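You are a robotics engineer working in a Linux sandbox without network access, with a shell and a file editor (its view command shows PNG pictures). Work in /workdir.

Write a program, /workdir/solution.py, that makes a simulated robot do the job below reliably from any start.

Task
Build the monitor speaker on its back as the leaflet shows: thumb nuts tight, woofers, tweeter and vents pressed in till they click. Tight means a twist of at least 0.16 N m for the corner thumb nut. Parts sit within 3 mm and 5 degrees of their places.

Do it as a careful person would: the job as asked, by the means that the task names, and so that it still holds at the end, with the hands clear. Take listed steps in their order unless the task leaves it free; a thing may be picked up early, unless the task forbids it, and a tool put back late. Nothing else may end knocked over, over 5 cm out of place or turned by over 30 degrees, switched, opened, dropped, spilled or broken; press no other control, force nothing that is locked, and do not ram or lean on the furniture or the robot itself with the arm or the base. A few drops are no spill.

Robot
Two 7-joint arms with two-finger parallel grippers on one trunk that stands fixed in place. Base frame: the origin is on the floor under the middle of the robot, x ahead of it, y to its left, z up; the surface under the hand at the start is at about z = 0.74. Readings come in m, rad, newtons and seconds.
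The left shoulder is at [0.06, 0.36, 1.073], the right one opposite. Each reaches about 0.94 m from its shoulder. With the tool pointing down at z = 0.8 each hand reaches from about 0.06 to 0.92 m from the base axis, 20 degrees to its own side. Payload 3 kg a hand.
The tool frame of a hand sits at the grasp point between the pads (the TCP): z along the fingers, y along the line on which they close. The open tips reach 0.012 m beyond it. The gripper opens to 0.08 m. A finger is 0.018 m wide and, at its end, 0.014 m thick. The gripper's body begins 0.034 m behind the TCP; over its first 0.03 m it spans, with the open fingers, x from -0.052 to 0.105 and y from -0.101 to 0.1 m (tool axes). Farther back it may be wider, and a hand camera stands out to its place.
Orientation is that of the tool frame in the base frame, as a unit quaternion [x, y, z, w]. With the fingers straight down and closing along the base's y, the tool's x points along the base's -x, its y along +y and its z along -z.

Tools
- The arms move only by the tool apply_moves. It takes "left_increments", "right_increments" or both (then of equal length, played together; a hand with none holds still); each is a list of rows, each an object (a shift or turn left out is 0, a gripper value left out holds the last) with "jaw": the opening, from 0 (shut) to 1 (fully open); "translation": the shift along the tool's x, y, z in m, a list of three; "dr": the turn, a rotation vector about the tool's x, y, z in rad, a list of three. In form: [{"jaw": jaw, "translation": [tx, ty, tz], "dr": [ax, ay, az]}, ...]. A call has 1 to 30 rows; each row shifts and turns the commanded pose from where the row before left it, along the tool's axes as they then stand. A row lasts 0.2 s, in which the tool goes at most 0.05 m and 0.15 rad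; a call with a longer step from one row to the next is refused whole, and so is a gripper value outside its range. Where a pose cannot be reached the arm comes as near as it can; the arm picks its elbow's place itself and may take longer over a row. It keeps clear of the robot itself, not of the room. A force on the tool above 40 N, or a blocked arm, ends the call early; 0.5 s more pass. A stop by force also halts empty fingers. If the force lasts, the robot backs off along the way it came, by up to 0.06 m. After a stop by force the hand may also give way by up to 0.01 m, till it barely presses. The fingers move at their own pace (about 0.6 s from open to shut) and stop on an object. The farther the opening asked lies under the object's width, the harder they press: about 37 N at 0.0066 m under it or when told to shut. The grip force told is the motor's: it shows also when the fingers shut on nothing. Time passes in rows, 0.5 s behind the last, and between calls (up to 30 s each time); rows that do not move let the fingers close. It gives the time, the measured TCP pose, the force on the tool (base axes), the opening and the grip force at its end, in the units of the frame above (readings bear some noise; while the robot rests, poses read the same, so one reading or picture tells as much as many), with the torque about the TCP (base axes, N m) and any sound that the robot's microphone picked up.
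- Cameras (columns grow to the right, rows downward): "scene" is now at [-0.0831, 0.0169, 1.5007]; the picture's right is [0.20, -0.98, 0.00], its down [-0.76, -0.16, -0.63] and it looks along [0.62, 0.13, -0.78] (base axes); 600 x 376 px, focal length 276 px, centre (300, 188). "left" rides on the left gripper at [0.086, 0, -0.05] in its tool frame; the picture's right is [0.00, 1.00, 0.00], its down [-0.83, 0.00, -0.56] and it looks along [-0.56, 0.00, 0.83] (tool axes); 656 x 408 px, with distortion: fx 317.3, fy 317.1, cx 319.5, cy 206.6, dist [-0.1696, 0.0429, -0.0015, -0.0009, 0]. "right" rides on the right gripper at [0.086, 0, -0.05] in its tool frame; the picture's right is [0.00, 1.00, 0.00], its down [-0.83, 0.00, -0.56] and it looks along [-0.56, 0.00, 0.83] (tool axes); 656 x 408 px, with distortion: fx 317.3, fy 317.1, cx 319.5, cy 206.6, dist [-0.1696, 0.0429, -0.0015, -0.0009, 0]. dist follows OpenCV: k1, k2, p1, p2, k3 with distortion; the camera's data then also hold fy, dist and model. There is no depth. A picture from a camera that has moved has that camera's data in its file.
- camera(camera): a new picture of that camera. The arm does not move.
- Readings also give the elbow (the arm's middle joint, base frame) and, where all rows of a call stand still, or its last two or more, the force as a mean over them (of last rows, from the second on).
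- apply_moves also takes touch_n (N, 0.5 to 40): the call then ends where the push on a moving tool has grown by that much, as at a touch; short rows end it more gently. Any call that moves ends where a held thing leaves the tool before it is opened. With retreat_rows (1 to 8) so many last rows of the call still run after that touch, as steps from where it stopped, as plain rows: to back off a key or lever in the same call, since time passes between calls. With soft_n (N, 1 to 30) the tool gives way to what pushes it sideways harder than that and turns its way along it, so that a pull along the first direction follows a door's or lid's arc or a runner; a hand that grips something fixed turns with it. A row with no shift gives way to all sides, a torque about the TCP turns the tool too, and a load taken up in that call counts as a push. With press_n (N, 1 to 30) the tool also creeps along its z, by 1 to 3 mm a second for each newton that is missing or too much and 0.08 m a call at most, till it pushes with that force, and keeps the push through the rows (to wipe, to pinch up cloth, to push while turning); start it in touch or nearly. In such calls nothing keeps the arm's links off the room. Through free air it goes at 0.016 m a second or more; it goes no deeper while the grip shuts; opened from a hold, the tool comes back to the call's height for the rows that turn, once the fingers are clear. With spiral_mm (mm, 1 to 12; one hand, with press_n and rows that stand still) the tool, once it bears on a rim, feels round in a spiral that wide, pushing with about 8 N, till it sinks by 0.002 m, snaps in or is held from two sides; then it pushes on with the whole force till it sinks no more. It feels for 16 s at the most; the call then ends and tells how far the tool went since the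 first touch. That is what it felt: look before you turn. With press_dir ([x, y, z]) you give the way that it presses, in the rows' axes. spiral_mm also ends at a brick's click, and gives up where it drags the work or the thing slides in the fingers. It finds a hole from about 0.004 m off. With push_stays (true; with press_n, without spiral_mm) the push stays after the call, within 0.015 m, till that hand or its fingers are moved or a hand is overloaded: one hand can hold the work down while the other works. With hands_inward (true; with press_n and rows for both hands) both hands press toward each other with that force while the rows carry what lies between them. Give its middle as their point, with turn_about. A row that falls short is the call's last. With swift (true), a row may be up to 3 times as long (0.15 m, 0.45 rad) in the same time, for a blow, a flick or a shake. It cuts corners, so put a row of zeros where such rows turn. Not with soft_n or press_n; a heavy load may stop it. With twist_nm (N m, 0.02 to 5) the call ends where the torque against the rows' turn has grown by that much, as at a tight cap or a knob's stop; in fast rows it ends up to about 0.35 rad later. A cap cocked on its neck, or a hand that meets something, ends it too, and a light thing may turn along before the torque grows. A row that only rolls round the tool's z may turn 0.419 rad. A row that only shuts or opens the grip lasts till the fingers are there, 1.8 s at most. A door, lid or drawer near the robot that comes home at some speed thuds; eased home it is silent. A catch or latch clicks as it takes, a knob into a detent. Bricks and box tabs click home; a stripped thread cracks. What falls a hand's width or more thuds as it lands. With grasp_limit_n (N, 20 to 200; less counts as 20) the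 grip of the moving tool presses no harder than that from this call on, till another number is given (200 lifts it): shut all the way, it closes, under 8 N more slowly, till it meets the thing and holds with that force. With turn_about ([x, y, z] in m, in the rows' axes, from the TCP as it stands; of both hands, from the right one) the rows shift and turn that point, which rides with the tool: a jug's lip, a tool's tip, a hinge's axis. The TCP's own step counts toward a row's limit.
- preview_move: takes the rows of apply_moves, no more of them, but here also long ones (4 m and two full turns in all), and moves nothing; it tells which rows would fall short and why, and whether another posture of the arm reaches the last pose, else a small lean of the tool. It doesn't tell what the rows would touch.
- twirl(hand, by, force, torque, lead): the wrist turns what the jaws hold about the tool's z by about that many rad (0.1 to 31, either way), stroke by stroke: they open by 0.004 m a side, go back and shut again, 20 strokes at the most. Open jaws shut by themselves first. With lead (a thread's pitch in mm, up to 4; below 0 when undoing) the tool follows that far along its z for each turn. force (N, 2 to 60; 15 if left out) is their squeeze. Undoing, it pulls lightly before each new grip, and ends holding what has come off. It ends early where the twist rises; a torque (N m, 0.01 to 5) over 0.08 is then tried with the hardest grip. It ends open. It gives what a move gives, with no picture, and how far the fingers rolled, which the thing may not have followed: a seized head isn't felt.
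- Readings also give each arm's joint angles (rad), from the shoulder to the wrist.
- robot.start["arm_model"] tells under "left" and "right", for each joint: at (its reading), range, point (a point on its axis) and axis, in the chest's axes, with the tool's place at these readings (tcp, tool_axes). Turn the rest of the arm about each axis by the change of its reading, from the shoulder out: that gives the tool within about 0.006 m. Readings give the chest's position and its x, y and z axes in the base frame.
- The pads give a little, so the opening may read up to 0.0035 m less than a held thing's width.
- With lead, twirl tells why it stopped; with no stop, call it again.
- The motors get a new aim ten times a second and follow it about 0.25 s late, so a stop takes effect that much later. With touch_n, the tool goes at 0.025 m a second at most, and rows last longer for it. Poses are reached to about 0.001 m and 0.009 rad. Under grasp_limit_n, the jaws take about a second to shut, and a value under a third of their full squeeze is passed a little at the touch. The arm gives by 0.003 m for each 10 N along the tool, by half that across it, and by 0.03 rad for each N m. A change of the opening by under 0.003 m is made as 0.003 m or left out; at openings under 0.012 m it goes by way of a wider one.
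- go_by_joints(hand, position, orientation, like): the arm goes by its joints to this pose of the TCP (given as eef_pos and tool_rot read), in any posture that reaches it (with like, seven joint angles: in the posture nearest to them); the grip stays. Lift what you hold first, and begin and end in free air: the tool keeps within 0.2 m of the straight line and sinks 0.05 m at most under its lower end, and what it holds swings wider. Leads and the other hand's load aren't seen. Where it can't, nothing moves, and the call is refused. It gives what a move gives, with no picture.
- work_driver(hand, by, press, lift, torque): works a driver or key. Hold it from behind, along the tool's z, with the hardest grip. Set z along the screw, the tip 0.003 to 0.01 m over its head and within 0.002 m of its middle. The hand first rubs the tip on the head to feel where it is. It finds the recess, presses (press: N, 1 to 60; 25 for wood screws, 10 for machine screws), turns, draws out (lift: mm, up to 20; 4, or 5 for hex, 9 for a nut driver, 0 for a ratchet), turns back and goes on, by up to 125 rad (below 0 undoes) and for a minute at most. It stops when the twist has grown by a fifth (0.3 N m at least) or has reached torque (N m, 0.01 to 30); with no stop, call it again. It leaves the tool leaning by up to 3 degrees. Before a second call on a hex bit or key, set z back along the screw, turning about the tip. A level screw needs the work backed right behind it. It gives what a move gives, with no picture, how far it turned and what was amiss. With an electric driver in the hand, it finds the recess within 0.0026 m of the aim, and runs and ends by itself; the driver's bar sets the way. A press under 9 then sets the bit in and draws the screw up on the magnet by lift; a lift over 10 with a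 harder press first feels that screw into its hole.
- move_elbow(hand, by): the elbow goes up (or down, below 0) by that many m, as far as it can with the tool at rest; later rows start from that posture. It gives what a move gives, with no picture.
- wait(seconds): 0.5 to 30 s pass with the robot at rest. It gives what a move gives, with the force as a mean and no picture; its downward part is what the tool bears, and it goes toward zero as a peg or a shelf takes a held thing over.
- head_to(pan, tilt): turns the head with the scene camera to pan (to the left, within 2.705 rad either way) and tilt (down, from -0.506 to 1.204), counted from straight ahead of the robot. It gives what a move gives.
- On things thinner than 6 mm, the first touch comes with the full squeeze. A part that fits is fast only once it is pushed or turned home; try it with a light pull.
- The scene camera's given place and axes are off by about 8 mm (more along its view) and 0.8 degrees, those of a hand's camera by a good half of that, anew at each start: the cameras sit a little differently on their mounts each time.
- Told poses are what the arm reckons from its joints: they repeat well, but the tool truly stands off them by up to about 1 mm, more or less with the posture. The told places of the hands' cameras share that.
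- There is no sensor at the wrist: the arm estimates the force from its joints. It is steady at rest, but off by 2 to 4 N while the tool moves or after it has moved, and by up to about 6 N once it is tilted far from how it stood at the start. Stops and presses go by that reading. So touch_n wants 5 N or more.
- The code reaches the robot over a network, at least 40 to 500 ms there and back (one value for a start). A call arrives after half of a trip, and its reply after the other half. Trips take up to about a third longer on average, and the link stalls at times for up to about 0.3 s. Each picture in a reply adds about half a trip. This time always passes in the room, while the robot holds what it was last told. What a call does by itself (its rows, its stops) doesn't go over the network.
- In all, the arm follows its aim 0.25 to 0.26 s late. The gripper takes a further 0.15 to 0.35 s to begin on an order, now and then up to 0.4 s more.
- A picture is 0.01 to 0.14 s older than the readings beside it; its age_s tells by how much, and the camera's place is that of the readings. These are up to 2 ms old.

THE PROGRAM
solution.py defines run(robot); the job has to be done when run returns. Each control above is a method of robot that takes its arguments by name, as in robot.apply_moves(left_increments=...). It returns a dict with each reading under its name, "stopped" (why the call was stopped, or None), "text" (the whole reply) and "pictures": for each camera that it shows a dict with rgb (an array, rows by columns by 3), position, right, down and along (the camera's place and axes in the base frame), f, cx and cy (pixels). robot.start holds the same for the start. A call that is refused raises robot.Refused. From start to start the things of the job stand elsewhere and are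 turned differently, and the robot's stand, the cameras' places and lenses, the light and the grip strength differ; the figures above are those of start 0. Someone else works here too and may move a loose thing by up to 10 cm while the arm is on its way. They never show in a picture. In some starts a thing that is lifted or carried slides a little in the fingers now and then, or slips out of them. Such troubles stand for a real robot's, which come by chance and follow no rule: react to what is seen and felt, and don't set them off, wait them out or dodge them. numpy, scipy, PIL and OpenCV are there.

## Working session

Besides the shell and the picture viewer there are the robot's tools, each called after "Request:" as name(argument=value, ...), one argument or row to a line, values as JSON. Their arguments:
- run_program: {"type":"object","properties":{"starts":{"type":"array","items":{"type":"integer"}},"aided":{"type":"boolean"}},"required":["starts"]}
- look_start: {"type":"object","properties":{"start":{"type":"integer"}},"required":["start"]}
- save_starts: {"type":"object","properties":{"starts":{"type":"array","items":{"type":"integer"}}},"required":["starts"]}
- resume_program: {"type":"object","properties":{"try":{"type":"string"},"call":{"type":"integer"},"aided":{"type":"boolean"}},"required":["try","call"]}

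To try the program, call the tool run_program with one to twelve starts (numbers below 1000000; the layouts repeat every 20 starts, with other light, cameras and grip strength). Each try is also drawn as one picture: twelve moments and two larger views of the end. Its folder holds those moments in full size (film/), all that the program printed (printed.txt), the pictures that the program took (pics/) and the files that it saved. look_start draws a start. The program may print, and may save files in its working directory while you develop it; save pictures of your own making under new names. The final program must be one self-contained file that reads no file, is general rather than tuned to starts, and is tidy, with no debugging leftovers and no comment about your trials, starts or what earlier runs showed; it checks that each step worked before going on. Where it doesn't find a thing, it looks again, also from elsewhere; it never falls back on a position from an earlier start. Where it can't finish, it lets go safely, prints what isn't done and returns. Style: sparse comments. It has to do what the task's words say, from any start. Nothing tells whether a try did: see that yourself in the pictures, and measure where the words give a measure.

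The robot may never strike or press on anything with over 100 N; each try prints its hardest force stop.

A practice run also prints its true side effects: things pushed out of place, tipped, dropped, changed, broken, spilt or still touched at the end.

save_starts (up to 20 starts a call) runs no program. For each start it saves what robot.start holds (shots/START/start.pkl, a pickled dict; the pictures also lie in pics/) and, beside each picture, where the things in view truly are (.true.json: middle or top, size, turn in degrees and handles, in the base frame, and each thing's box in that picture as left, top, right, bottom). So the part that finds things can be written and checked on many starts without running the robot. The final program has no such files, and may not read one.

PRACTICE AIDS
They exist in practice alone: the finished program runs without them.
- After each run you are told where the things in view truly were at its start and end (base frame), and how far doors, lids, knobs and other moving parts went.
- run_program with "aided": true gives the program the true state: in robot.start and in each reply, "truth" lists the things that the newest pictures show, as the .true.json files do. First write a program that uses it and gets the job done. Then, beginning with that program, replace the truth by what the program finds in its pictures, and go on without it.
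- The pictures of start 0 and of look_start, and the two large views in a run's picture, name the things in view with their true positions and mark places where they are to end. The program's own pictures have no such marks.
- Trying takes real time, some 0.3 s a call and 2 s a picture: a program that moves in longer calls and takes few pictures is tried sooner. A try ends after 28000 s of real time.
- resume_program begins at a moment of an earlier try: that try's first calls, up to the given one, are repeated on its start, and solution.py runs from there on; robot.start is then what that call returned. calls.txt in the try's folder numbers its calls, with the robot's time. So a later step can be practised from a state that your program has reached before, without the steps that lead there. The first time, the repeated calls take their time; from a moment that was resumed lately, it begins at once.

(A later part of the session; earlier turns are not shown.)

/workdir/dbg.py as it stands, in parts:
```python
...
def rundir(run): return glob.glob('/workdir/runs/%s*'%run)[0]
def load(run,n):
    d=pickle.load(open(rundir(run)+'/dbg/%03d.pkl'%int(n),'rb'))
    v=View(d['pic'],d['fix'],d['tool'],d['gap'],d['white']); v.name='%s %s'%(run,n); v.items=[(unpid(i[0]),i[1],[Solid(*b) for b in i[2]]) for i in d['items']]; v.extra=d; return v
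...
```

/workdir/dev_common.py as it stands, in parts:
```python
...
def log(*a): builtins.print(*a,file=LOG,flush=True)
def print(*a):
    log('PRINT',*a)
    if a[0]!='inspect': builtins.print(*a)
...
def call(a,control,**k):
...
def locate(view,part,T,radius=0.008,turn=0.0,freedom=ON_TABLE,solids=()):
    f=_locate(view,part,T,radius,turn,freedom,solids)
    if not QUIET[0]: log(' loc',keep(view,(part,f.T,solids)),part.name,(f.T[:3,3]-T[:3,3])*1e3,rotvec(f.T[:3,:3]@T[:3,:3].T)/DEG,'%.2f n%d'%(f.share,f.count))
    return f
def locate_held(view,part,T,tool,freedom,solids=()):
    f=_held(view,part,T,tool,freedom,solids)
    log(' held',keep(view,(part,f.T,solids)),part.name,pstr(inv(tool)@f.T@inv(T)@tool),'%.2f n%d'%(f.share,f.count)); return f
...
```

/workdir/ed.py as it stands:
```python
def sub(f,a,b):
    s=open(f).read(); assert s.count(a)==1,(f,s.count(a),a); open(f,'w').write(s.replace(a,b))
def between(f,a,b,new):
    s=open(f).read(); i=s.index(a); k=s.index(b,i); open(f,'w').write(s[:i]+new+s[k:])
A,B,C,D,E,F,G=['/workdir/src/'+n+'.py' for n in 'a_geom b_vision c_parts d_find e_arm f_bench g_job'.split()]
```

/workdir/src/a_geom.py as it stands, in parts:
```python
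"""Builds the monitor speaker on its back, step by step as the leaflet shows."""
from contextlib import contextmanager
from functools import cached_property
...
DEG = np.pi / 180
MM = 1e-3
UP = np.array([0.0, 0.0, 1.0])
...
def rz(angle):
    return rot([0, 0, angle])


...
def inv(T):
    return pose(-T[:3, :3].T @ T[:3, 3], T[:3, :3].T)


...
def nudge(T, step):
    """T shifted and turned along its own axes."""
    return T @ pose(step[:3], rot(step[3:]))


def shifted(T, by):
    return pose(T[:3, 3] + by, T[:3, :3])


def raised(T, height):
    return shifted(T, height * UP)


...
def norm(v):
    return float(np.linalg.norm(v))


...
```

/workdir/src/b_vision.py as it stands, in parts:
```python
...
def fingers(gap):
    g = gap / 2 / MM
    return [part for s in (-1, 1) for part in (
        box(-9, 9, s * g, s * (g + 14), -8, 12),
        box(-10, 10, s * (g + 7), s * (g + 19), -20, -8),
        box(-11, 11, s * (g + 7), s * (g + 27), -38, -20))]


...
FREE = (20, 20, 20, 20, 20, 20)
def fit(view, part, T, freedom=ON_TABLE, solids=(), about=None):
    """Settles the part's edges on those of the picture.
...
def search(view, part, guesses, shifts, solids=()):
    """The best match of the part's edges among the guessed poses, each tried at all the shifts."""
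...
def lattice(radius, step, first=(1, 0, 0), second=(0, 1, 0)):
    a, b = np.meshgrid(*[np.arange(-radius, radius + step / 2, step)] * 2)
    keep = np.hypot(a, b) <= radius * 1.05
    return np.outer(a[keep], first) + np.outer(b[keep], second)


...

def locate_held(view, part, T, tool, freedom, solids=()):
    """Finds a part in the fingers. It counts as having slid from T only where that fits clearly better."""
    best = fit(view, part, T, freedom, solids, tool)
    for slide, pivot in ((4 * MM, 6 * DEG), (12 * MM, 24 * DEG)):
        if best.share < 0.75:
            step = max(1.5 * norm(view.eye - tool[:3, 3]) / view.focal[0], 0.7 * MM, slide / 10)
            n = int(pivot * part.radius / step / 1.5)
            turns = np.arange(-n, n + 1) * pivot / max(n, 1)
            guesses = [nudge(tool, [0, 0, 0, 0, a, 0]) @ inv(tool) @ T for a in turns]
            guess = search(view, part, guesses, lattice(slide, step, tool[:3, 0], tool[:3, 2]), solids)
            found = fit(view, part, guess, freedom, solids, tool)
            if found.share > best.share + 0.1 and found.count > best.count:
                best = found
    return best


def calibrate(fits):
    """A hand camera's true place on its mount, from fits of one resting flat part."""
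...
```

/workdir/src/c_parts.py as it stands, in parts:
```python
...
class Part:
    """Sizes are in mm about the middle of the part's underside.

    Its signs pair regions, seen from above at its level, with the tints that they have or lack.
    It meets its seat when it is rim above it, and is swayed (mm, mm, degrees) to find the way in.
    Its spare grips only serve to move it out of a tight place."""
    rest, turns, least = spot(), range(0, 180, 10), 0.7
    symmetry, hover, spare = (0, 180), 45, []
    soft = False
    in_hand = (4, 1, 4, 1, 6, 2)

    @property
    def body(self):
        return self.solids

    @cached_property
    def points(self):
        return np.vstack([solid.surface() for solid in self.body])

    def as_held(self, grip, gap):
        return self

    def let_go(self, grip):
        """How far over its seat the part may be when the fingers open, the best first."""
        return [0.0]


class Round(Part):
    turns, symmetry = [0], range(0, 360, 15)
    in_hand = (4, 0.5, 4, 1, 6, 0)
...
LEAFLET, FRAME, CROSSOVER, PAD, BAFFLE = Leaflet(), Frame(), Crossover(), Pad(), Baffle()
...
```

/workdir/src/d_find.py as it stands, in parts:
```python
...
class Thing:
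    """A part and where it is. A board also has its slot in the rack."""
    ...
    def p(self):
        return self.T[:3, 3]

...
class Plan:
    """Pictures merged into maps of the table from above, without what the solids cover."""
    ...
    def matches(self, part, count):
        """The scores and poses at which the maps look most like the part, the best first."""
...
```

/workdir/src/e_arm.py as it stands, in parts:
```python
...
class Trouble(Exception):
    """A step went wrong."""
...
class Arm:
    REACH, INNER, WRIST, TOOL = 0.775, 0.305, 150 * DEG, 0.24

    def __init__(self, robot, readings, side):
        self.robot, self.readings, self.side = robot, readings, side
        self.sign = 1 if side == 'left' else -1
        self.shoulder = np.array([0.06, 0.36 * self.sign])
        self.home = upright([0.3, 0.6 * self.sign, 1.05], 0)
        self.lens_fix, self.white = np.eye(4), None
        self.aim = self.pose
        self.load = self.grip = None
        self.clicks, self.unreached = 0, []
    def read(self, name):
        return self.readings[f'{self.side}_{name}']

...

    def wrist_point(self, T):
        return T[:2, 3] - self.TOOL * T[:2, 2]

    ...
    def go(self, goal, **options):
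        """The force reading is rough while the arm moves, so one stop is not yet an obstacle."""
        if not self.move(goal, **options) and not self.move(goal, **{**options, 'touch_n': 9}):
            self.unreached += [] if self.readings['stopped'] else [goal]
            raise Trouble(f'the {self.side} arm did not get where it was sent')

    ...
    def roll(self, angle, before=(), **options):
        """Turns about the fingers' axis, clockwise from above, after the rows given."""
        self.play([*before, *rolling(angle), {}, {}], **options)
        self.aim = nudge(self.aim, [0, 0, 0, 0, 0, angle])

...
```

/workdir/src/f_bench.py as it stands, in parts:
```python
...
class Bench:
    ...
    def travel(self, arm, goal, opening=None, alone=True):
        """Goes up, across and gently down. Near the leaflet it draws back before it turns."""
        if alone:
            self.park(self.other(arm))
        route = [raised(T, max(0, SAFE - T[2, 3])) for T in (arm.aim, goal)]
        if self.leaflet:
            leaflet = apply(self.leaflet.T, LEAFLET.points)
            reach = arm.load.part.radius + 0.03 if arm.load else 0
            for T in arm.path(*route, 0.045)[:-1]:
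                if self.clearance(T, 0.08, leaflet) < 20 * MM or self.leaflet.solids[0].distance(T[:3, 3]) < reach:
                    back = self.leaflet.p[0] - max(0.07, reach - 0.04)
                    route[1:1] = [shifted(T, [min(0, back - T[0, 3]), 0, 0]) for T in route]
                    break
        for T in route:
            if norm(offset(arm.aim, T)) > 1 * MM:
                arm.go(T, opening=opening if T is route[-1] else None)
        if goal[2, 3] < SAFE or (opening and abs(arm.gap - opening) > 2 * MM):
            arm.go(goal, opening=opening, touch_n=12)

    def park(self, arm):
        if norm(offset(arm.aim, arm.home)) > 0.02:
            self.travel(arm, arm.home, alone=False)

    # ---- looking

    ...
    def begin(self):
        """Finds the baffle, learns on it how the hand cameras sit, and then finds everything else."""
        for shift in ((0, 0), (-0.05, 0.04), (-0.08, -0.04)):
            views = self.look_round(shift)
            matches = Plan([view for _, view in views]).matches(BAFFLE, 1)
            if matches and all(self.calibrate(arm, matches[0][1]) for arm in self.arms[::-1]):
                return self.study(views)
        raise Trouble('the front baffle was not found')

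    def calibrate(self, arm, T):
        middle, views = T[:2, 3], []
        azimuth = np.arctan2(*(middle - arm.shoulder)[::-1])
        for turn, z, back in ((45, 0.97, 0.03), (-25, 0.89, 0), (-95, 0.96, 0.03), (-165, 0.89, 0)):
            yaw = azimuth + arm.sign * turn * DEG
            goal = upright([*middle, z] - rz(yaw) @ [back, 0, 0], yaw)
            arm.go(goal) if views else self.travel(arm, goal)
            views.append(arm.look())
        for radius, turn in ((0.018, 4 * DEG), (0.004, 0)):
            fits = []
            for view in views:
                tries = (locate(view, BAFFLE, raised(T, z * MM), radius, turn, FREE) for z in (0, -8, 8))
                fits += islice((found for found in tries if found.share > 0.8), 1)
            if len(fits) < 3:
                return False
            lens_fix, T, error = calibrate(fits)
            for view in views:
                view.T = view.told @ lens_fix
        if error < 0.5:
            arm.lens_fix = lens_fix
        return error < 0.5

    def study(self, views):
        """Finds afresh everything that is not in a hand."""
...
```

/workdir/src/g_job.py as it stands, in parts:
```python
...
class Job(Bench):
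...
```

```bash
cd /workdir; for f in t_m1.py t_j1.py t_s1.py t_s2.py t_s3.py dbg.py lib.py dev_x7.py; do echo "## $f"; cat $f; done; ls runs | tail -30; du -sh runs; df -h . | tail -1
```

```text
## t_m1.py
from dbg import *
class FakeRobot:
    start=pickle.load(open('shots/0/start.pkl','rb'))
def restore(run,call=None):
    fs=sorted(glob.glob(rundir(run)+'/state/*.pkl'),key=lambda f:int(f.split('/')[-1][:-4]))
    d=pickle.load(open(fs[0] if call is None else rundir(run)+'/state/%d.pkl'%call,'rb')); j=Job(FakeRobot)
    for a,x in zip(j.arms,d['arms']): a.lens_fix,a.white,a.aim=x
    j.filled=[ALLSEATS[i] for i in d['filled']]; j.speaker=Thing(Speaker(j.filled),d['speaker'])
    j.leaflet=None if d['leaflet'] is None else Thing(LEAFLET,d['leaflet']); j.loose=[Thing(globals()[p],T,s) for p,T,s in d['loose']]; j.clutter,j.room=d['clutter'],d['room']
    j.rack=Thing(Rack([(t.part,t.slot) for t in j.loose if t.slot is not None]),d['rack']); j.name=run
    return j
def views_of(j,run,ns):
    V=[]
    for n in ns:
        v=load(run,n); a=j.arms[v.extra['side']=='right']; v.T=v.told@a.lens_fix; v.white=a.white; V.append((a,v))
    return V
if __name__=='__main__':
    run='024_start118'; j=restore(run); V=views_of(j,run,range(1,9))
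    P=Plan([v for a,v in V],j.solids(*[t for t in j.loose if t.part in(LYING_VENT,NUT)]))
    for s,T in P.matches(LYING_VENT,6):
        f=P.confirm(LYING_VENT,T); print(round(s,2),T[:2,3],f.share,f.count)
    seen,t=P.tints(12); im=np.dstack([t['black'],t['black'],seen*1.0])[100:300,280:480]
    cv2.imwrite('v/a.png',cv2.resize((im*255).astype(np.uint8),None,fx=3,fy=3,interpolation=0))
## t_j1.py
# offline: study + planning on the datasets
from lib import *
import time
class FakeRobot:
    start=pickle.load(open('shots/0/start.pkl','rb'))
def studied(k):
    j=Job(FakeRobot); f='v/study%d.pkl'%k
    if not os.path.exists(f):
        d=dataset(DATA[k]); V=[]
        for v in d['views']:
            if v['tag']=='survey':
                a=j.arms[v['side']=='right']; a.lens_fix=inv(v['view'].told)@v['view'].T; a.white=v['view'].white; V.append((a,v['view']))
        j.study(V)
        nm=lambda p:[k for k,v in globals().items() if v is p and k.isupper()][0]
        pickle.dump((d['name'],j.speaker.T,j.rack.T,j.leaflet.T,[(nm(t.part),t.T,t.slot) for t in j.loose],j.clutter,j.room),open(f,'wb'))
    j.name,S,R,L,loose,j.clutter,j.room=pickle.load(open(f,'rb'))
    j.loose=[Thing(globals()[n],T,s) for n,T,s in loose]
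    j.speaker=Thing(Speaker(),S); j.leaflet=Thing(LEAFLET,L); j.rack=Thing(Rack([(t.part,t.slot) for t in j.loose if t.slot is not None]),R)
    return j
def why(j,arm,T,gap,but):
    o=['str%.3f wr%.0f'%(arm.stretch(T),arm.wrist(T[:3,3],yaw_and_lean(T)[0])/DEG)]
    for t in j.things(but):
        c=j.clearance(T,gap,apply(t.T,t.part.points))
        if c<.012: o.append('%s %.1f'%(t.part.name.split()[-1],c*1e3))
    return ' '.join(o)
if __name__=='__main__':
  for k in map(int,sys.argv[1:]):
    t0=time.time(); j=studied(k); out=['%d %s'%(k,j.name)]; notes=[]
    for step in STEPS:
        if step[0].part is LONG_BOARD:
            rec=[]; j.pick=lambda a,t,g:(rec.append((a,t,g)),True)[1]
            def sd(a,T):
                a,t,g=rec[-1]; out.append('RELAY(early %s %s cl%.1f w%.0f lean%.0f %s->%s)'%(t.part.name,a.side,1e3*j.clearance(t.T@g.T,g.opening,j.points(t)),g.width*1e3,tilt_of(t.T@g.T)/DEG,t.p[:2].round(2),T[:2,3].round(2))); t.T=T
            j.set_down=sd; j.make_room()
        for seat in sorted(step, key=lambda seat: -j.arms[0].stretch(j.place(seat))):
            at={}; t=j.choose(seat,at); c,a,g=j.best_way(t,seat,at); W=a
            if W: s='%s%s%.1f%s'%(seat.part.name.split()[-1][:3],a.side[0].upper(),c,'^'*(g.cost>0))
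            else:
                rec=[]; j.pick=lambda a,t,g:(rec.append((a,g)),True)[1]; j.set_down=lambda a,T:rec.append(T)
                try: j.relay(t,seat); s='RELAY(%s %s cl%.1f w%.0f lean%.0f %s->%s)'%(seat.part.name,rec[0][0].side,1e3*j.clearance(t.T@rec[0][1].T,rec[0][1].opening,j.points(t)),rec[0][1].width*1e3,tilt_of(t.T@rec[0][1].T)/DEG,t.p[:2].round(2),rec[1][:2,3].round(2))
                except Trouble as e:
                    s='FAIL(%s)'%(seat.part.name); notes.append('%s at %s seat %s: %s'%(seat.part.name,t.p[:2],j.place(seat)[:2,3],{(a.side[0],seat.part.grips.index(g)):round(float(c),1) for (a,s_,g),c in at.items() if s_ is seat}))
                    if min(at.values())==np.inf:
                      for a in j.arms:
                        for g in seat.part.grips[:4]:
                            T=raised(j.place(seat)@g.T,seat.part.let_go(g)[-1])
                            if a.stretch(T)<.85: notes.append('   %s %s'%(a.side,why(j,a,T,g.width+.01,t)))
            if W and isinstance(seat.part,Board):
                s+='h%.0f'%(j.best_turn(a,seat,g,t)[2]*1e3); G=j.place(seat,j.best_turn(a,seat,g,t)[1])@g.T; a.readings[a.side+'_eef_pos']=G[:3,3]; a.load=t
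                try: s+='w%.0f'%wrap((yaw_and_lean(j.watch_from(a,j.place(seat)))[0]-yaw_of(j.place(seat)))/DEG-90,180)
                except Trouble: s+='NOWATCH'
                a.load=None
            out.append(s); j.loose.remove(t); j.filled.append(seat); j.speaker.part=Speaker(j.filled)
    print(*out,'%.0fs'%(time.time()-t0)); [print('    ',n) for n in notes]
## t_s1.py
import sys,glob,re
# per mount attempt: held corrections + outcome
part=sys.argv[1]
for f in sorted(glob.glob('runs/%s*/log.txt'%sys.argv[2])):
    cur=None; out=[]
    for l in open(f):
        if l.startswith('======'):
            if cur: out.append(cur)
            cur=[] if part in l else None
        elif cur is not None:
            if l.startswith(' held'):
                v=re.findall(r'-?\d+\.\d*',l); cur.append('(%s %s %s|%s %s)'%(v[0],v[1],v[2],v[4],v[6]))
            elif l.startswith('   -> T'): cur.append('OK')
            elif l.startswith('   -> F'): cur.append('NO')
            elif 'press=' in l and ('spira' in l or 'press=6' in l): cur.append('s')
            elif l.startswith('PRINT') and 'inspect' not in l: cur.append('!'+l.split(': ')[-1].strip()[:18])
    if cur: out.append(cur)
    for c in out: print(f[-11:-8],*c)
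## t_s2.py
import sys,glob,re
for f in sorted(sum([glob.glob('runs/%s*/log.txt'%a) for a in sys.argv[1:]],[])):
    L=open(f).read().split('\n'); on=False
    for i,l in enumerate(L):
        if l.startswith('======'): on='damping' in l
        if on and 'x1 grasp=200' in l:
            g=lambda s:re.search(r'g[\d.]+ \d+N',s)
            z=re.findall(r'\d+\.\d*',L[i-1].split('[')[1].split(']')[0])[2]
            nxt=[x for x in L[i+1:i+40]]
            res=next((x for x in nxt if x.startswith('PRINT')),'')
            print(f[5:17],'z',z,g(L[i-1]).group(),'->',g(l).group(),'STOP' if 'stopped' in l else '', '->',g(L[i+1]).group() if g(L[i+1]) else '-', res[6:].replace('damping pad','').replace('inspect','')[:60])
## t_s3.py
import glob,re,sys
for f in sorted(glob.glob('runs/*/log.txt')):
    if f[5:8]<sys.argv[1]: continue
    L=open(f).read().split('\n'); n=0; t0=0; stop=False
    for i,l in enumerate(L):
        if 'x1 grasp=200' in l and 'g3' not in l[-12:] or 'x1 grasp=200' in l and ' 0N' not in l: n+=1; t0=i; stop='stopped' in l
        if 'TROUBLE' in l and 'slipped' in l and not(stop and i==t0+1):
            print(f[5:17],'lift',n,'calls since grip',sum('#' in x for x in L[t0:i]),l.split('TROUBLE')[1][:130], '| from', re.search(r'\[.*?\]',L[t0]).group())
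## dbg.py
from lib import *
ALLSEATS=[s for st in STEPS for s in st]
def unpid(p):
    if isinstance(p,str): return globals()[p]
    if p[0]=='pad': return Pad(*p[1])
    if p[0]=='speaker': return Speaker([ALLSEATS[i] for i in p[1]])
    r=Rack([]); r.solids=[Solid(*b) for b in p[1]]; return r
def rundir(run): return glob.glob('/workdir/runs/%s*'%run)[0]
def load(run,n):
    d=pickle.load(open(rundir(run)+'/dbg/%03d.pkl'%int(n),'rb'))
    v=View(d['pic'],d['fix'],d['tool'],d['gap'],d['white']); v.name='%s %s'%(run,n); v.items=[(unpid(i[0]),i[1],[Solid(*b) for b in i[2]]) for i in d['items']]; v.extra=d; return v
if __name__=='__main__':
    # dbg.py run cols scale [run/]n[r][:crop] ...
    ims=[]
    if os.path.exists('v/a.png'): os.remove('v/a.png')
    for a in sys.argv[4:]:
        n,*c=a.split(':'); crop=None; run=sys.argv[1]
        if '/' in n: run,n=n.split('/')
        v=load(run,n.rstrip('r'))
        if c: crop=eval(c[0])
        ims.append(label(draw(v,[] if n.endswith('r') else v.items,crop,float(sys.argv[3])),v.name))
    sheet(ims,int(sys.argv[2]))
## lib.py
import glob,pickle,os,sys
for f in sorted(glob.glob('/workdir/src/*.py')): exec(compile(open(f).read(),f,'exec'))
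np.set_printoptions(precision=2,suppress=True,linewidth=170)
DATA=sorted(glob.glob('/workdir/runs/00[67]_*/data.pkl'))
def draw(view,items,crop=None,sc=3,gamma=0.7):
    """items: list of (part,T[,solids])"""
    im=(255*(view.rgb/255)**gamma).astype(np.uint8)
    U=[placed_edges(view,it[0],it[1],it[2] if len(it)>2 else ())[1] for it in items]
    allu=np.vstack(U) if U else np.zeros((0,2))
    if crop is None: x0,y0,x1,y1=0,0,*view.size
    elif np.isscalar(crop):
        c=((allu.min(0)+allu.max(0))/2).astype(int) if len(allu) else view.size//2
        x0,y0=np.clip(c-crop//2,0,view.size-crop); x1,y1=x0+crop,y0+crop
    else: x0,y0,x1,y1=crop
    im=cv2.resize(im[y0:y1,x0:x1],None,fx=sc,fy=sc,interpolation=cv2.INTER_CUBIC)
    for k,u in enumerate(U):
        for p in u: cv2.circle(im,tuple(np.round(((p-[x0,y0]+.5)*sc-.5)*16).astype(int)),14,[(255,0,0),(0,255,0),(255,0,255),(0,255,255)][k%4],-1,cv2.LINE_AA,4)
    return im
def sheet(ims,cols,name='v/a.png'):
    H=max(i.shape[0] for i in ims);W=max(i.shape[1] for i in ims)
    ims=[cv2.copyMakeBorder(i,0,H-i.shape[0],0,W-i.shape[1],0) for i in ims]
    while len(ims)%cols: ims.append(0*ims[0])
    cv2.imwrite('/workdir/'+name,np.vstack([np.hstack(ims[i:i+cols]) for i in range(0,len(ims),cols)])[:,:,::-1])
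def label(im,t):
    cv2.putText(im,t,(3,13),0,0.45,(255,255,0),1); return im
def truth(d,name): return [t for t in d['truth'] if t['name']==name]
def dataset(f):
    d=pickle.load(open(f,'rb')); fx=pickle.load(open(f.replace('data.pkl','fix.pkl'),'rb'))
    d['name']=f.split('/')[-2][9:]
    for v in d['views']: v['view']=View(v['pic'],fx[v['side']],v['tool'],v['gap'],fx.get(v['side']+'_white'))
    return d
def old(n,side):
    d=pickle.load(open('/workdir/runs/'+n+'.pkl','rb')); st=d['st']
    tool=pose(st[side+'_eef_pos'],Rotation.from_quat(st[side+'_tool_rot']).as_matrix())
    return View(d['pic'],pickle.load(open('/workdir/fix0.pkl','rb'))[side],tool,st[side+'_finger_gap'])
## dev_x7.py
def run(robot):
    j=Job(robot); L,R=j.arms
    def J(t,a=L): builtins.print(t,np.array(a.read('joint angles')),np.array(a.read('elbow')),a.pose[:3,3]*1e3,'%.0f'%a.readings['t'])
    def E(a=L):
        try: r=a.call('move_elbow',hand=a.side,by=0.3); J(' elbow',a); builtins.print('   ',r['text'].split('head pan')[-1][22:],r['stopped'])
        except Trouble as t: builtins.print(t)
    j.park(L); j.park(R); J('home'); E(); 
    j.travel(L,upright([.45,.07,1.033],-90*DEG,[-48*DEG,0,0])); J('taker')
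    L.go(upright([.45,.026,.98],-90*DEG,[-48*DEG,0,0])); J('taker2')
    j.travel(L,upright([.637,.174,.93],-58*DEG)); J('seat'); E(); E()
    for p,y in (([.35,.22,.93],-150),([.6,.3,.93],20),([.4,.45,.93],100),([.55,-.1,.93],-170),([.36,.3,.93],0),([.7,.3,.93],-90)):
        j.travel(L,upright(p,y*DEG)); J('p'); E()
    j.park(L); J('home')
018_start47
018_start50
018_start56
019_start47
020_start100
020_start101
020_start102
020_start103
020_start104
020_start105
020_start106
020_start107
020_start108
020_start109
021_start102
022_start102
023_start106
023_start107
024_start110
024_start111
024_start112
024_start113
024_start114
024_start115
024_start116
024_start117
024_start118
024_start119
025_start110
026_start110
3.9G	runs
/dev/vda        252G  5.4G   76G   7% /
```

```bash
cd /workdir; python t_s1.py nut 024; grep -n "======" runs/024_start112/log.txt | sed -n 9,14p; grep -n PRINT runs/024_start112/log.txt | grep -v inspect
```

```text
110 (1.7 -0.4 1.3|-1.8 0.77) (-1.4 0.7 0.8|2.1 0.94) OK
110 (-0.2 0.2 0.6|-0.2 0.95) (-0.8 -0.2 -0.1|-0.4 0.92) s OK
110 (0.1 1. -0.3|-0.3 0.92) (-0.6 -0. -0.4|0.1 0.86) OK
110 (-1.3 1.2 -0.8|0. 0.89) (1.6 0.1 -0.6|0.3 0.89) OK
111 (-0.9 0.2 -0.1|-0.4 0.92) (0.8 0.3 -0.1|0.7 0.97) OK
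111 (-0.1 0.7 -0.9|0.6 0.89) (-3.1 -0.7 2.|-6.7 0.89) s OK
111 (1. 0.3 3.8|-0.8 0.91) (-0.6 0.4 0.3|0. 0.97) OK
111 (0.8 0.7 -2.1|-3.6 0.83) (-1.1 -0.3 1.5|3.5 0.97) OK
112 (-0.5 -1. 0.1|0.2 1.00) (0.1 0.5 0.|-0. 0.97) OK
112 (0.7 -0.4 -0.6|0.8 0.97) (0.4 0.2 -0.2|-0.2 0.97) OK
112 (0.1 0.1 3.3|0.1 0.94) (-0.5 -0.2 -0.9|-1. 0.83) OK
112 (2.8 -0.5 3.7|1.8 0.94) (1.4 -0.2 -1.4|0.2 0.76) s s NO (3.4 0.2 -2.7|0.8 0.81) (1.9 -0.2 -1.1|0.9 0.87) s OK !it came off its st !it was not found !it was not found !it was not found !it was not found !it was not found !it was not found !a thumb nut is not
113 (-0.3 0.6 -0.8|-0.2 0.91) (-0.2 -0.4 0.3|-0.1 0.94) s OK
113 (-1.3 -0. -0.1|-1.2 0.94) (0.3 -0.4 0.1|0.7 0.97) s OK
113 (-0.2 0.1 -0.2|0.2 0.97) (-0.6 0.1 0.2|-0.4 0.97) OK
113 (0.6 0.3 -2.2|-0.1 0.89) (0.5 -0. -0.3|0.3 0.97) OK
114 (-0.2 -0.2 0.8|-0.3 0.83) (-0.3 0.1 -0.2|-0.1 0.92) OK
114 (-0.7 0.2 0.2|-0.1 0.83) (0.1 -0.2 -0.1|-1.1 0.81) OK
114 (-0. 0.6 -1.|-2.5 0.83) (-1.2 -0.7 1.|1.9 0.92) s OK
114 (-0.8 0.2 -1.4|0.5 0.84) (0.9 -0.4 0.8|-0.2 0.89) s OK
116 (-1.7 0.4 -0.2|0.1 0.89) (-0.3 -0.3 0.1|-0.3 0.97) OK !it came off its st (-0.7 -0.1 0.7|-4.1 0.57) !the thumb nut slip !it is out of reach !it is out of reach !it is out of reach !it is out of reach !it is out of reach !a thumb nut is not
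117 (-0.1 0.4 -0.7|0.7 0.86) (0. -0.1 -0.|-0.1 0.97) OK
117 (-0.4 -0.2 -0.4|-3.6 0.75) (0.1 0.8 -0.8|3.6 0.92) OK
117 (-0.4 0.4 -0.1|0.1 0.89) (0.6 -0.3 -0.7|0.2 0.97) OK
117 (-1.8 -0.1 0.7|-1.1 0.83) (1.2 0.1 2.2|1.4 0.94) OK
118 (-1.5 0.8 -0.1|-1.9 0.81) (0.7 -0.8 -0.4|1.2 0.97) OK
118 (-1.3 0.7 0.4|-0.1 0.94) (0.2 -0.2 -0.5|0.2 0.97) OK
118 (-1. 0.1 0.1|-0.6 0.94) (0.1 -0.2 0.4|-0.2 0.97) OK
118 (-0. -0.5 0.3|0.1 0.97) (-0.3 0.8 -0.6|-0.5 0.97) s OK
119 (-0.3 0.3 -0.1|0.4 1.00) (-0.4 0.1 -0.6|0.1 0.97) OK
119 (-1.6 0.9 -0.5|-0.2 1.00) (0.7 -0. 0.|-0.1 0.97) OK
119 (-1.1 0.4 -0.|-1.1 0.94) (-0. -0.6 0.|0.6 0.89) s OK
119 (-0.5 0.3 -0.9|-0.2 0.94) (0.2 -0. 0.|0.1 0.94) OK
470:====== 331 thumb nut [-104.  -49.]
523:====== 375 thumb nut [-104.   49.]
579:====== 421 thumb nut [104. -49.]
635:====== 468 thumb nut [104.  49.]
112:PRINT damping pad: it does not sit right
124:PRINT damping pad: the damping pad slipped out of the fingers
140:PRINT damping pad: the fingers missed the damping pad
153:PRINT damping pad: the fingers met something on their way to the damping pad
221:PRINT damping pad: the damping pad slipped out of the fingers
231:PRINT damping pad: the damping pad slipped out of the fingers
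689:PRINT thumb nut: it came off its stud
803:PRINT thumb nut: it was not found
916:PRINT thumb nut: it was not found
1019:PRINT thumb nut: it was not found
1132:PRINT thumb nut: it was not found
1235:PRINT thumb nut: it was not found
1236:PRINT stopped: it was not found
1238:PRINT not done: a thumb nut is not fitted; a tweeter is not fitted; a bass vent is not fitted; a bass vent is not fitted; a woofer is not fitted; a woofer is not fitted
```

```bash
cd /workdir; sed -n 635,690p runs/024_start112/log.txt | cut -c1-230
```

```text
====== 468 thumb nut [104.  49.]
-- pick right thumb nut 
  #469 1135s l x2  [637.4 151.7 929.5] -116.0 [ 1. -1. -1.] g31.1 0N stops so far: 1, the hardest at 40 N
  #470 1139s l x15  [ 300.4  600.8 1049.4] -0.2 [ 0. -2. -1.] g31.1 0N stops so far: 1, the hardest at 40 N
  #471 1142s r x10  [ 606.7 -344.3  929.8] 52.7 [-1. -1.  1.] g38.2 0N stops so far: 1, the hardest at 40 N
  #472 1148s r x3 touch=12 [ 606.9 -344.7  800.2] 52.6 [-0. -0.  2.] g38.2 0N stops so far: 1, the hardest at 40 N
 loc 76 thumb nut [0.63 0.58 0.  ] [0. 0. 0.] 0.79 n38
  #474 1150s r x1 touch=12 [ 607.7 -344.3  775.1] 52.6 [ 1. -0.  2.] g38.2 0N stops so far: 1, the hardest at 40 N
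  #475 1152s r x5 touch=8 [ 607.2 -344.2  755.7] 52.6 [1. 0. 2.] g38.2 0N stops so far: 1, the hardest at 40 N
  #476 1153s r x1 grasp=200 [ 607.2 -344.2  755.6] 52.6 [1. 0. 2.] g21.1 34N stops so far: 1, the hardest at 40 N
  #477 1154s r x3  [ 606.8 -344.1  785. ] 52.6 [ 0. -0. -1.] g21.1 35N stops so far: 1, the hardest at 40 N
-- approach right 
  #478 1156s r x4  [ 606.9 -344.2  929.7] 52.6 [ 1.  1. -1.] g21.1 35N stops so far: 1, the hardest at 40 N
  #479 1159s r x11  [539.3 137.9 929.6] 98.3 [-0. -1.  0.] g20.8 35N stops so far: 1, the hardest at 40 N
 held 77 thumb nut [ 2.8 -0.5  3.7] [0.9 1.8 0. ] 0.94 n32
 loc 77 speaker frame [ 1.58 -0.08 -0.13] [0.   0.   0.24] 0.97 n98
-- aim_at right   
  #481 1162s r x2 touch=12 [539.7 139.8 874.5] 98.2 [ 0. -0.  2.] g20.8 34N stops so far: 1, the hardest at 40 N
 held 78 thumb nut [ 1.4 -0.2 -1.4] [ 0.8  0.2 -0. ] 0.76 n28
 loc 78 speaker frame [0.31 0.48 0.16] [ 0.    0.   -0.01] 0.87 n78
  #483 1164s r x1 touch=12 [540.  142.1 866.5] 98.6 [-0. -2.  3.] g20.8 35N stops so far: 1, the hardest at 40 N
  #484 1165s r x1  [540.1 142.1 866.5] 98.5 [ 0. -1.  4.] g20.8 35N stops so far: 1, the hardest at 40 N
  #485 1166s r x1  [540.1 142.  866.5] 98.5 [0. 1. 5.] g20.8 35N stops so far: 1, the hardest at 40 N
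-- sway_down right   
  #486 1168s r x24 touch=7 [540.  142.5 866.1] 98.5 [0. 0. 2.] g20.6 35N stops so far: 1, the hardest at 40 N | stopped in row 6 (right hand): TOUCH
  #487 1173s r x3 press=8 spira=2.4 [539.9 138.6 859.6] 98.4 [1. 0. 2.] g20.8 35N stops so far: 1, the hardest at 40 N | stopped in row 3 (right hand): it sank and bears again, or is held from two sides; the commanded pose is now 
  #488 1178s r x3 press=8 spira=4 [540.3 143.5 859.7] 98.6 [ 1. -1.  0.] g20.8 35N stops so far: 1, the hardest at 40 N | stopped in row 3 (right hand): it sank and bears again, or is held from two sides; the commanded pose is now
   -> False [105.8  48.7 101.4] [ -0.5  -0.4 -44.8]
  #489 1179s r x1  [539.  143.6 872. ] 98.8 [-0. -0.  0.] g20.6 35N stops so far: 1, the hardest at 40 N
-- approach right 
  #490 1180s r x2  [540.4 142.7 929.7] 98.6 [ 0.  0. -1.] g20.6 35N stops so far: 1, the hardest at 40 N
  #491 1181s r x1  [540.1 141.5 929.7] 98.6 [0. 0. 0.] g20.6 35N stops so far: 1, the hardest at 40 N
 held 79 thumb nut [ 3.4  0.2 -2.7] [-0.6  0.8  0. ] 0.81 n30
 loc 79 speaker frame [-4.48  3.29  0.  ] [ 0.    0.   -2.34] 0.96 n89
-- aim_at right   
  #493 1184s r x2 touch=12 [539.2 150.8 870.6] 96.2 [ 0. -0.  2.] g20.6 35N stops so far: 1, the hardest at 40 N
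 held 80 thumb nut [ 1.9 -0.2 -1.1] [0.1 0.9 0. ] 0.87 n34
 loc 80 speaker frame [ 0.33 -0.4   0.28] [0.   0.   0.31] 0.80 n67
  #495 1186s r x1 touch=12 [538.3 152.1 862.5] 96.2 [-1. -1.  5.] g20.6 35N stops so far: 1, the hardest at 40 N
  #496 1187s r x1  [538.6 152.2 862.5] 96.2 [ 0. -0.  5.] g20.6 35N stops so far: 1, the hardest at 40 N
  #497 1188s r x1  [539.6 152.3 862.5] 96.6 [-2.  0.  5.] g20.6 35N stops so far: 1, the hardest at 40 N
  #498 1189s r x1  [539.7 152.3 862.5] 96.6 [-2.  0.  4.] g20.6 36N stops so far: 1, the hardest at 40 N
-- sway_down right   
  #499 1192s r x24 touch=7 [539.7 153.1 861.6] 96.6 [ 0. -0.  2.] g20.6 35N stops so far: 1, the hardest at 40 N | stopped in row 11 (right hand): TOUCH
  #500 1202s r x3 press=8 spira=2.4 [544.  154.6 853.8] 96.6 [-0. -1.  2.] g20.6 36N stops so far: 1, the hardest at 40 N | stopped in row 3 (right hand): it sank and bears again, or is held from two sides; the commanded pose is n
   -> True [105.8  43.7  99. ] [ -0.3  -0.3 -44.8]
  #501 1203s r x1 touch=7 [544.  154.7 853.7] 96.6 [-2. -2.  5.] g20.6 35N stops so far: 1, the hardest at 40 N
-- tighten right 
  #502 1205s r x7  [546.8 153.6 854.5] 1.7 [6. 0. 3.] g20.6 35N stops so far: 1, the hardest at 40 N
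  #503 1207s r x1  [546.8 153.5 854.4] 1.6 [0. 0. 1.] g31.7 0N heard: thud | stops so far: 1, the hardest at 40 N
  #504 1208s r x1 touch=12 [540.9 143.5 848.9] 1.5 [1. 2. 0.] g31.7 0N stops so far: 1, the hardest at 40 N
  #505 1209s r x1  [540.8 143.3 848.7] 1.6 [1. 1. 0.] g31.7 0N stops so far: 1, the hardest at 40 N
  #506 1216s r x22 grasp=20 [539.2 145.1 848.8] 1.5 [-3.  5.  0.] g5.4 20N stops so far: 1, the hardest at 40 N
  #507 1218s r x1 grasp=200 [539.3 145.1 848.8] 1.3 [ 1. -0.  0.] g32.4 0N stops so far: 1, the hardest at 40 N
PRINT thumb nut: it came off its stud
-- pick left thumb nut 
```

```bash
cd /workdir; cp -r src src_bak_024; cat > /tmp/e1.py <<'EOF'
from ed import *
# posture
sub(E,'''    def wrist_point(self, T):''','''    @property
    def twist(self):
        """The upper arm's roll. It creeps as the arm works, until the wrist runs out of turn."""
        return abs(self.read('joint angles')[2])

    def lift_elbow(self):
        if self.twist > 0.5:
            with suppress(Trouble):
                self.call('move_elbow', hand=self.side, by=0.3)

    def unwind(self):
        if self.twist > 0.4 and not self.load:
            with suppress(Trouble):
                self.call('go_by_joints', hand=self.side, position=self.home[:3, 3].tolist(),
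                          orientation=Rotation.from_matrix(self.home[:3, :3]).as_quat().tolist(), like=self.POSTURE)
                self.aim = self.pose

    def wrist_point(self, T):''')
sub(E,'''150 * DEG, 0.24
''','''150 * DEG, 0.24
    POSTURE = [-0.78, -0.5, 0, 2.6, 0, 1, -0.78]
''')
sub(A,'import contextmanager','import contextmanager, suppress')
sub(E,"self.unreached += [] if self.readings['stopped'] else [goal]","self.unreached += [] if self.readings['stopped'] or self.twist > 1 else [goal]")
sub(F,'''                arm.go(T, opening=opening if T is route[-1] else None)
''','''                arm.go(T, opening=opening if T is route[-1] else None)
                arm.lift_elbow()
''')
sub(F,'''            self.travel(arm, arm.home, alone=False)
''','''            self.travel(arm, arm.home, alone=False)
            arm.unwind()
''')
# calibration
sub(F,'''        for radius, turn in ((0.018, 4 * DEG), (0.004, 0)):
            fits = []
            for view in views:
                tries = (locate(view, BAFFLE, raised(T, z * MM), radius, turn, FREE) for z in (0, -8, 8))
''','''        around = [[0, 0, 0], *(rz(a * DEG) @ [0.024, 0, 0] for a in range(0, 360, 60))]
        for radius, turn, centres in ((0.018, 4 * DEG, around), (0.004, 0, around[:1])):
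            fits = []
            for view in views:
                tries = (locate(view, BAFFLE, shifted(T, centre + z * MM * UP), radius, turn, FREE)
                         for z in (0, -8, 8) for centre in centres)
''')
# held parts
between(B,'def locate_held(','def calibrate(','''def locate_held(view, part, T, tool, freedom, solids=()):
    """Finds a part in the fingers. It counts as having slid from T only where that fits clearly better."""
    best = fit(view, part, T, freedom, solids, tool)
    for slide, sideways, pivot in ((12 * MM, 0, 0), (4 * MM, 1, 6 * DEG), (12 * MM, 1, 24 * DEG)):
        if best.share < (0.72 if sideways else 0.85):
            step = max(1.5 * norm(view.eye - tool[:3, 3]) / view.focal[0], 0.7 * MM, sideways * slide / 10)
            n = int(pivot * part.radius / step / 1.5)
            turns = np.arange(-n, n + 1) * pivot / max(n, 1)
            guesses = [nudge(tool, [0, 0, 0, 0, a, 0]) @ inv(tool) @ T for a in turns]
            shifts = np.unique(lattice(slide, step, sideways * tool[:3, 0], tool[:3, 2]), axis=0)
            found = fit(view, part, search(view, part, guesses, shifts, solids), freedom, solids, tool)
            if found.share > best.share + (0.1 if sideways else 0.04) and found.count > best.count:
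                best = found
    return best


''')
EOF
python /tmp/e1.py; cat > t_q1.py <<'EOF'
from t_m1 import *
run='024_start115'
import re
print(open(rundir(run)+'/log.txt').read()[:3000])
EOF
python t_q1.py | cut -c1-150 | grep -v "#"
```

```text
-- calibrate right 
 loc 9 front baffle [ 2.23 21.84  6.41] [-0.96 -0.63 -1.07] 0.82 n256
 loc 10 front baffle [-2.34 17.12  2.21] [ 1.51  0.1  -0.49] 0.47 n133
 loc 10 front baffle [-4.35 15.77  3.1 ] [-1.28  3.24 -0.63] 0.33 n93
 loc 10 front baffle [-2.49 13.91 -0.38] [ 0.03 -0.25 -0.77] 1.00 n284
 loc 11 front baffle [3.5  7.77 7.49] [ 0.32 -0.21 -0.79] 0.99 n310
 loc 12 front baffle [ 9.66 14.51  0.1 ] [-0.18  2.72  0.45] 0.36 n103
 loc 12 front baffle [11.03  9.85  1.01] [ 0.29  0.09 -0.38] 0.30 n85
 loc 12 front baffle [11.7  11.   -0.31] [ 0.09  0.09 -0.73] 1.00 n287
 loc 9 front baffle [-0.08  0.1   0.22] [ 0.   -0.05  0.01] 0.98 n308
 loc 10 front baffle [-0.02 -0.05  0.06] [-0.02 -0.01 -0.01] 0.99 n283
 loc 11 front baffle [-0.05  0.07 -0.17] [ 0.07 -0.17 -0.03] 0.99 n310
 loc 12 front baffle [0.   0.03 0.11] [-0.03 -0.13  0.03] 1.00 n287
   -> True [-7.2 -1.2  8.2] [0.1 0.  0.3]
-- calibrate left 
 loc 13 front baffle [ 2.21 -0.21 -0.19] [-1.01  0.45 -1.17] 0.99 n311
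 loc 14 front baffle [-8.64 13.82  0.5 ] [ 0.17  1.1  -1.14] 1.00 n257
 loc 15 front baffle [ 0.28 18.12  0.83] [ 0.62 -1.13 -0.9 ] 0.31 n91
 loc 15 front baffle [ 0.53 14.39  6.9 ] [ 1.27  0.59 -1.24] 0.30 n90
 loc 15 front baffle [ 0.55 18.3  -3.88] [ 0.15 -3.45 -0.68] 0.28 n84
 loc 16 front baffle [17.98  3.    0.53] [ 0.54 -1.54 -1.23] 0.28 n80
 loc 16 front baffle [13.75 -9.8  -0.87] [-0.2   0.03 -0.72] 0.22 n63
 loc 16 front baffle [-2.23 17.47  1.31] [ 0.09 -0.18 -4.69] 0.21 n64
   -> False [0. 0. 0.] [0. 0. 0.]
```

```bash
cd /workdir; cat > /tmp/e2.py <<'EOF'
from ed import *
between(F,"            matches = Plan([view for _, view in views]).matches(BAFFLE, 1)","        raise Trouble('the front baffle was not found')",'''            for _, T in Plan([view for _, view in views]).matches(BAFFLE, 1):
                baffle = Thing(BAFFLE, T)
                if all(self.calibrate(arm, baffle) for arm in self.arms[::-1]):
                    return self.study(views)
''')
sub(F,'''    def calibrate(self, arm, T):
        middle, views = T[:2, 3], []
''','''    def calibrate(self, arm, baffle):
        T, middle, views = baffle.T, baffle.p[:2], []
''')
sub(F,"            arm.lens_fix = lens_fix\n","            arm.lens_fix, baffle.T = lens_fix, T\n")
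EOF
python /tmp/e2.py; cat > t_q1.py <<'EOF'
from t_m1 import *
import time
run='024_start115'
j=Job(FakeRobot); V=[load(run,n) for n in range(1,9)]
T=Plan(V).matches(BAFFLE,1)[0][1]; print(T[:3,3])
for a,ns in ((j.arms[0],range(13,17)),(j.arms[1],range(9,13))):
    it=iter(ns); a.go=lambda *x,**k:0; j.travel=lambda *x,**k:0
    def look():
        v=load(run,next(it)); v.T=v.told; return v
    a.look=look; t=time.time(); b=Thing(BAFFLE,T)
    print(j.calibrate(a,b),b.p,a.lens_fix[:3,3]*1e3,time.time()-t)
EOF
python t_q1.py; tail -5 runs/024_start115/log.txt | cut -c1-200; grep -c . runs/024_start115/log.txt
```

```text
[0.45 0.07 0.76]
True [0.46 0.09 0.76] [12.03  2.4   2.91] 1.2895352840423584
True [0.46 0.09 0.76] [-7.23 -1.23  8.17] 4.749616384506226
PRINT stopped: the front baffle was not found
  #110 182s l x1  [448.8  75.2 927.5] 158.7 [ 0. -1. -1.] g80.1 0N 
  #111 188s l x26  [ 302.4  600.4 1047.2] -0.3 [-1. -0. -1.] g80.1 0N 
PRINT not done: a crossover board is not fitted; a damping pad is not fitted; a damping pad is not fitted; a long side board is not fitted; a long side board is not fitted; a short side board is not f
real 151
130
```

```bash
cd /workdir; for p in crossover damping tweeter; do echo $p; python t_s1.py $p 024 | cut -c1-200; done
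```

```text
crossover
110 (-0.1 0.2 -0.4|-0.6 0.85) (0. -0.2 0.3|-1.2 0.59) OK
111 (0.3 0.9 0.|-0.4 0.84) (-0. -0.2 -0.4|0.6 0.78) OK
112 (0.2 -0.3 -0.2|-0.3 0.78) (1. -0.1 -0.8|-1.2 0.73) OK s
113 (-0.9 0.1 -0.|-0.1 0.81) (0.9 -0. -0.4|-0. 0.72) OK
114 (1.1 -0.3 -0.7|-0.2 0.83) (0.1 0.1 0.|0.4 0.75) OK
116 (-0.5 0.9 -0.|-0.1 0.91) (1. -0.9 -0.2|-1.7 0.60) OK
117 (0.4 0.2 -1.1|-0.1 0.85) (0.1 0.2 0.6|-0.4 0.72) OK
118 (0.7 -0.2 0.2|0. 0.84) (0.2 0.4 -0.3|-0.3 0.72) OK
119 (0.4 0.4 -0.6|-0.5 0.91) (-0.8 -0.2 0.8|-0.2 0.84) OK
damping
110 (0.3 0. -0.7|-0.4 0.87) (0.1 -0.1 0.5|-0.3 1.00)
110 (-0.2 -0.1 0.8|-0.6 1.00) (0.6 0.1 0.2|0.3 1.00)
111 (0.3 -0. -0.3|-1.4 0.84) (-0.5 0.1 -0.8|1.4 1.00)
111 (1.1 0.3 0.2|0.9 0.89) (0.2 0.3 -0.3|-0.4 1.00)
112 (-0.8 -0.3 0.1|0.9 1.00) (1.2 -0. 1.3|0. 1.00) !it does not sit ri !the damping pad sl !the fingers missed !the fingers met so (1.8 0.9 -0.3|0.7 0.98) (-0.6 -0.6 0.4|0.2 1.00)
112 !the damping pad sl !the damping pad sl (0.7 -0.5 0.7|-3.3 0.91) (-0.4 -0.3 -0.1|3.8 0.98)
113 (0.4 0.3 0.2|0.7 0.91) (-0.1 0.2 -0.4|0. 0.97)
113 !the damping pad sl (1.2 0.1 -0.|0.7 0.87) (0.2 0.1 -0.2|-0.1 1.00) !it does not sit ri (0.4 0.3 0.9|-0.1 0.94) (0.1 -0.2 -0.5|-0.6 1.00)
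114 (0.3 -0.3 0.1|0.3 0.94) (0.3 0.2 -0.5|0.2 1.00)
114 (0.2 0.3 0.4|-0.1 0.85) (0.9 -0.4 -0.6|0.1 0.98)
116 (1.1 0.3 0.|-0.6 0.81) (0.4 0.3 -0.2|0.6 1.00)
116 (0.8 0.4 -0.1|0.1 0.85) (-0.3 -0.1 0.1|-0.1 1.00)
117 (0.2 0.1 0.5|0.2 1.00) (0.7 0. -0.4|-0.5 1.00)
117 (-0. 0.9 -1.8|-2. 0.74) (0.1 -0.6 1.1|2.1 1.00)
118 (0.9 0.2 0.2|0.2 0.77) (0.5 0.1 -1.1|0.3 1.00)
118 (1. -0.3 -0.5|1.1 0.89) (-0.1 0.1 -0.|0.2 0.98)
119 (-0.5 -0.1 -0.7|0.1 0.91) (0.5 -0.1 0.4|-0.2 1.00)
119 (0.3 -0.4 -0.1|-1.2 0.85) (0.3 0.2 0.1|1. 1.00)
tweeter
110 (0.8 0.3 0.2|-1.8 1.00) (0.3 -0.2 -0.7|0.3 0.89) s s OK
111 (1.4 0.2 -0.1|-1.5 1.00) (-0.8 -0. -0.1|0.2 0.93) OK
113 (0.5 0.4 -0.1|-1.1 1.00) (0.4 -0.5 -0.5|-0. 1.00) OK
114 (0.1 0.3 -0.9|-1.3 1.00) (0.9 0. 0.4|0. 1.00) s OK
117 (1.4 0.6 -2.|-1.5 1.00) (-0.4 -0.3 0.3|0.1 0.96) OK
118 (-0.2 1.2 -1.|-1.9 0.97) (3.4 -0.9 -2.|-0.2 0.97) s s NO !its seat is out of (-0.3 0.6 -0.8|-1.9 1.00) (0.4 -0.3 -0.|0.2 0.89) OK
119 (1.1 0.1 -0.2|-1.7 1.00) (-0.4 -0.1 -0.4|-0. 0.96) OK
```

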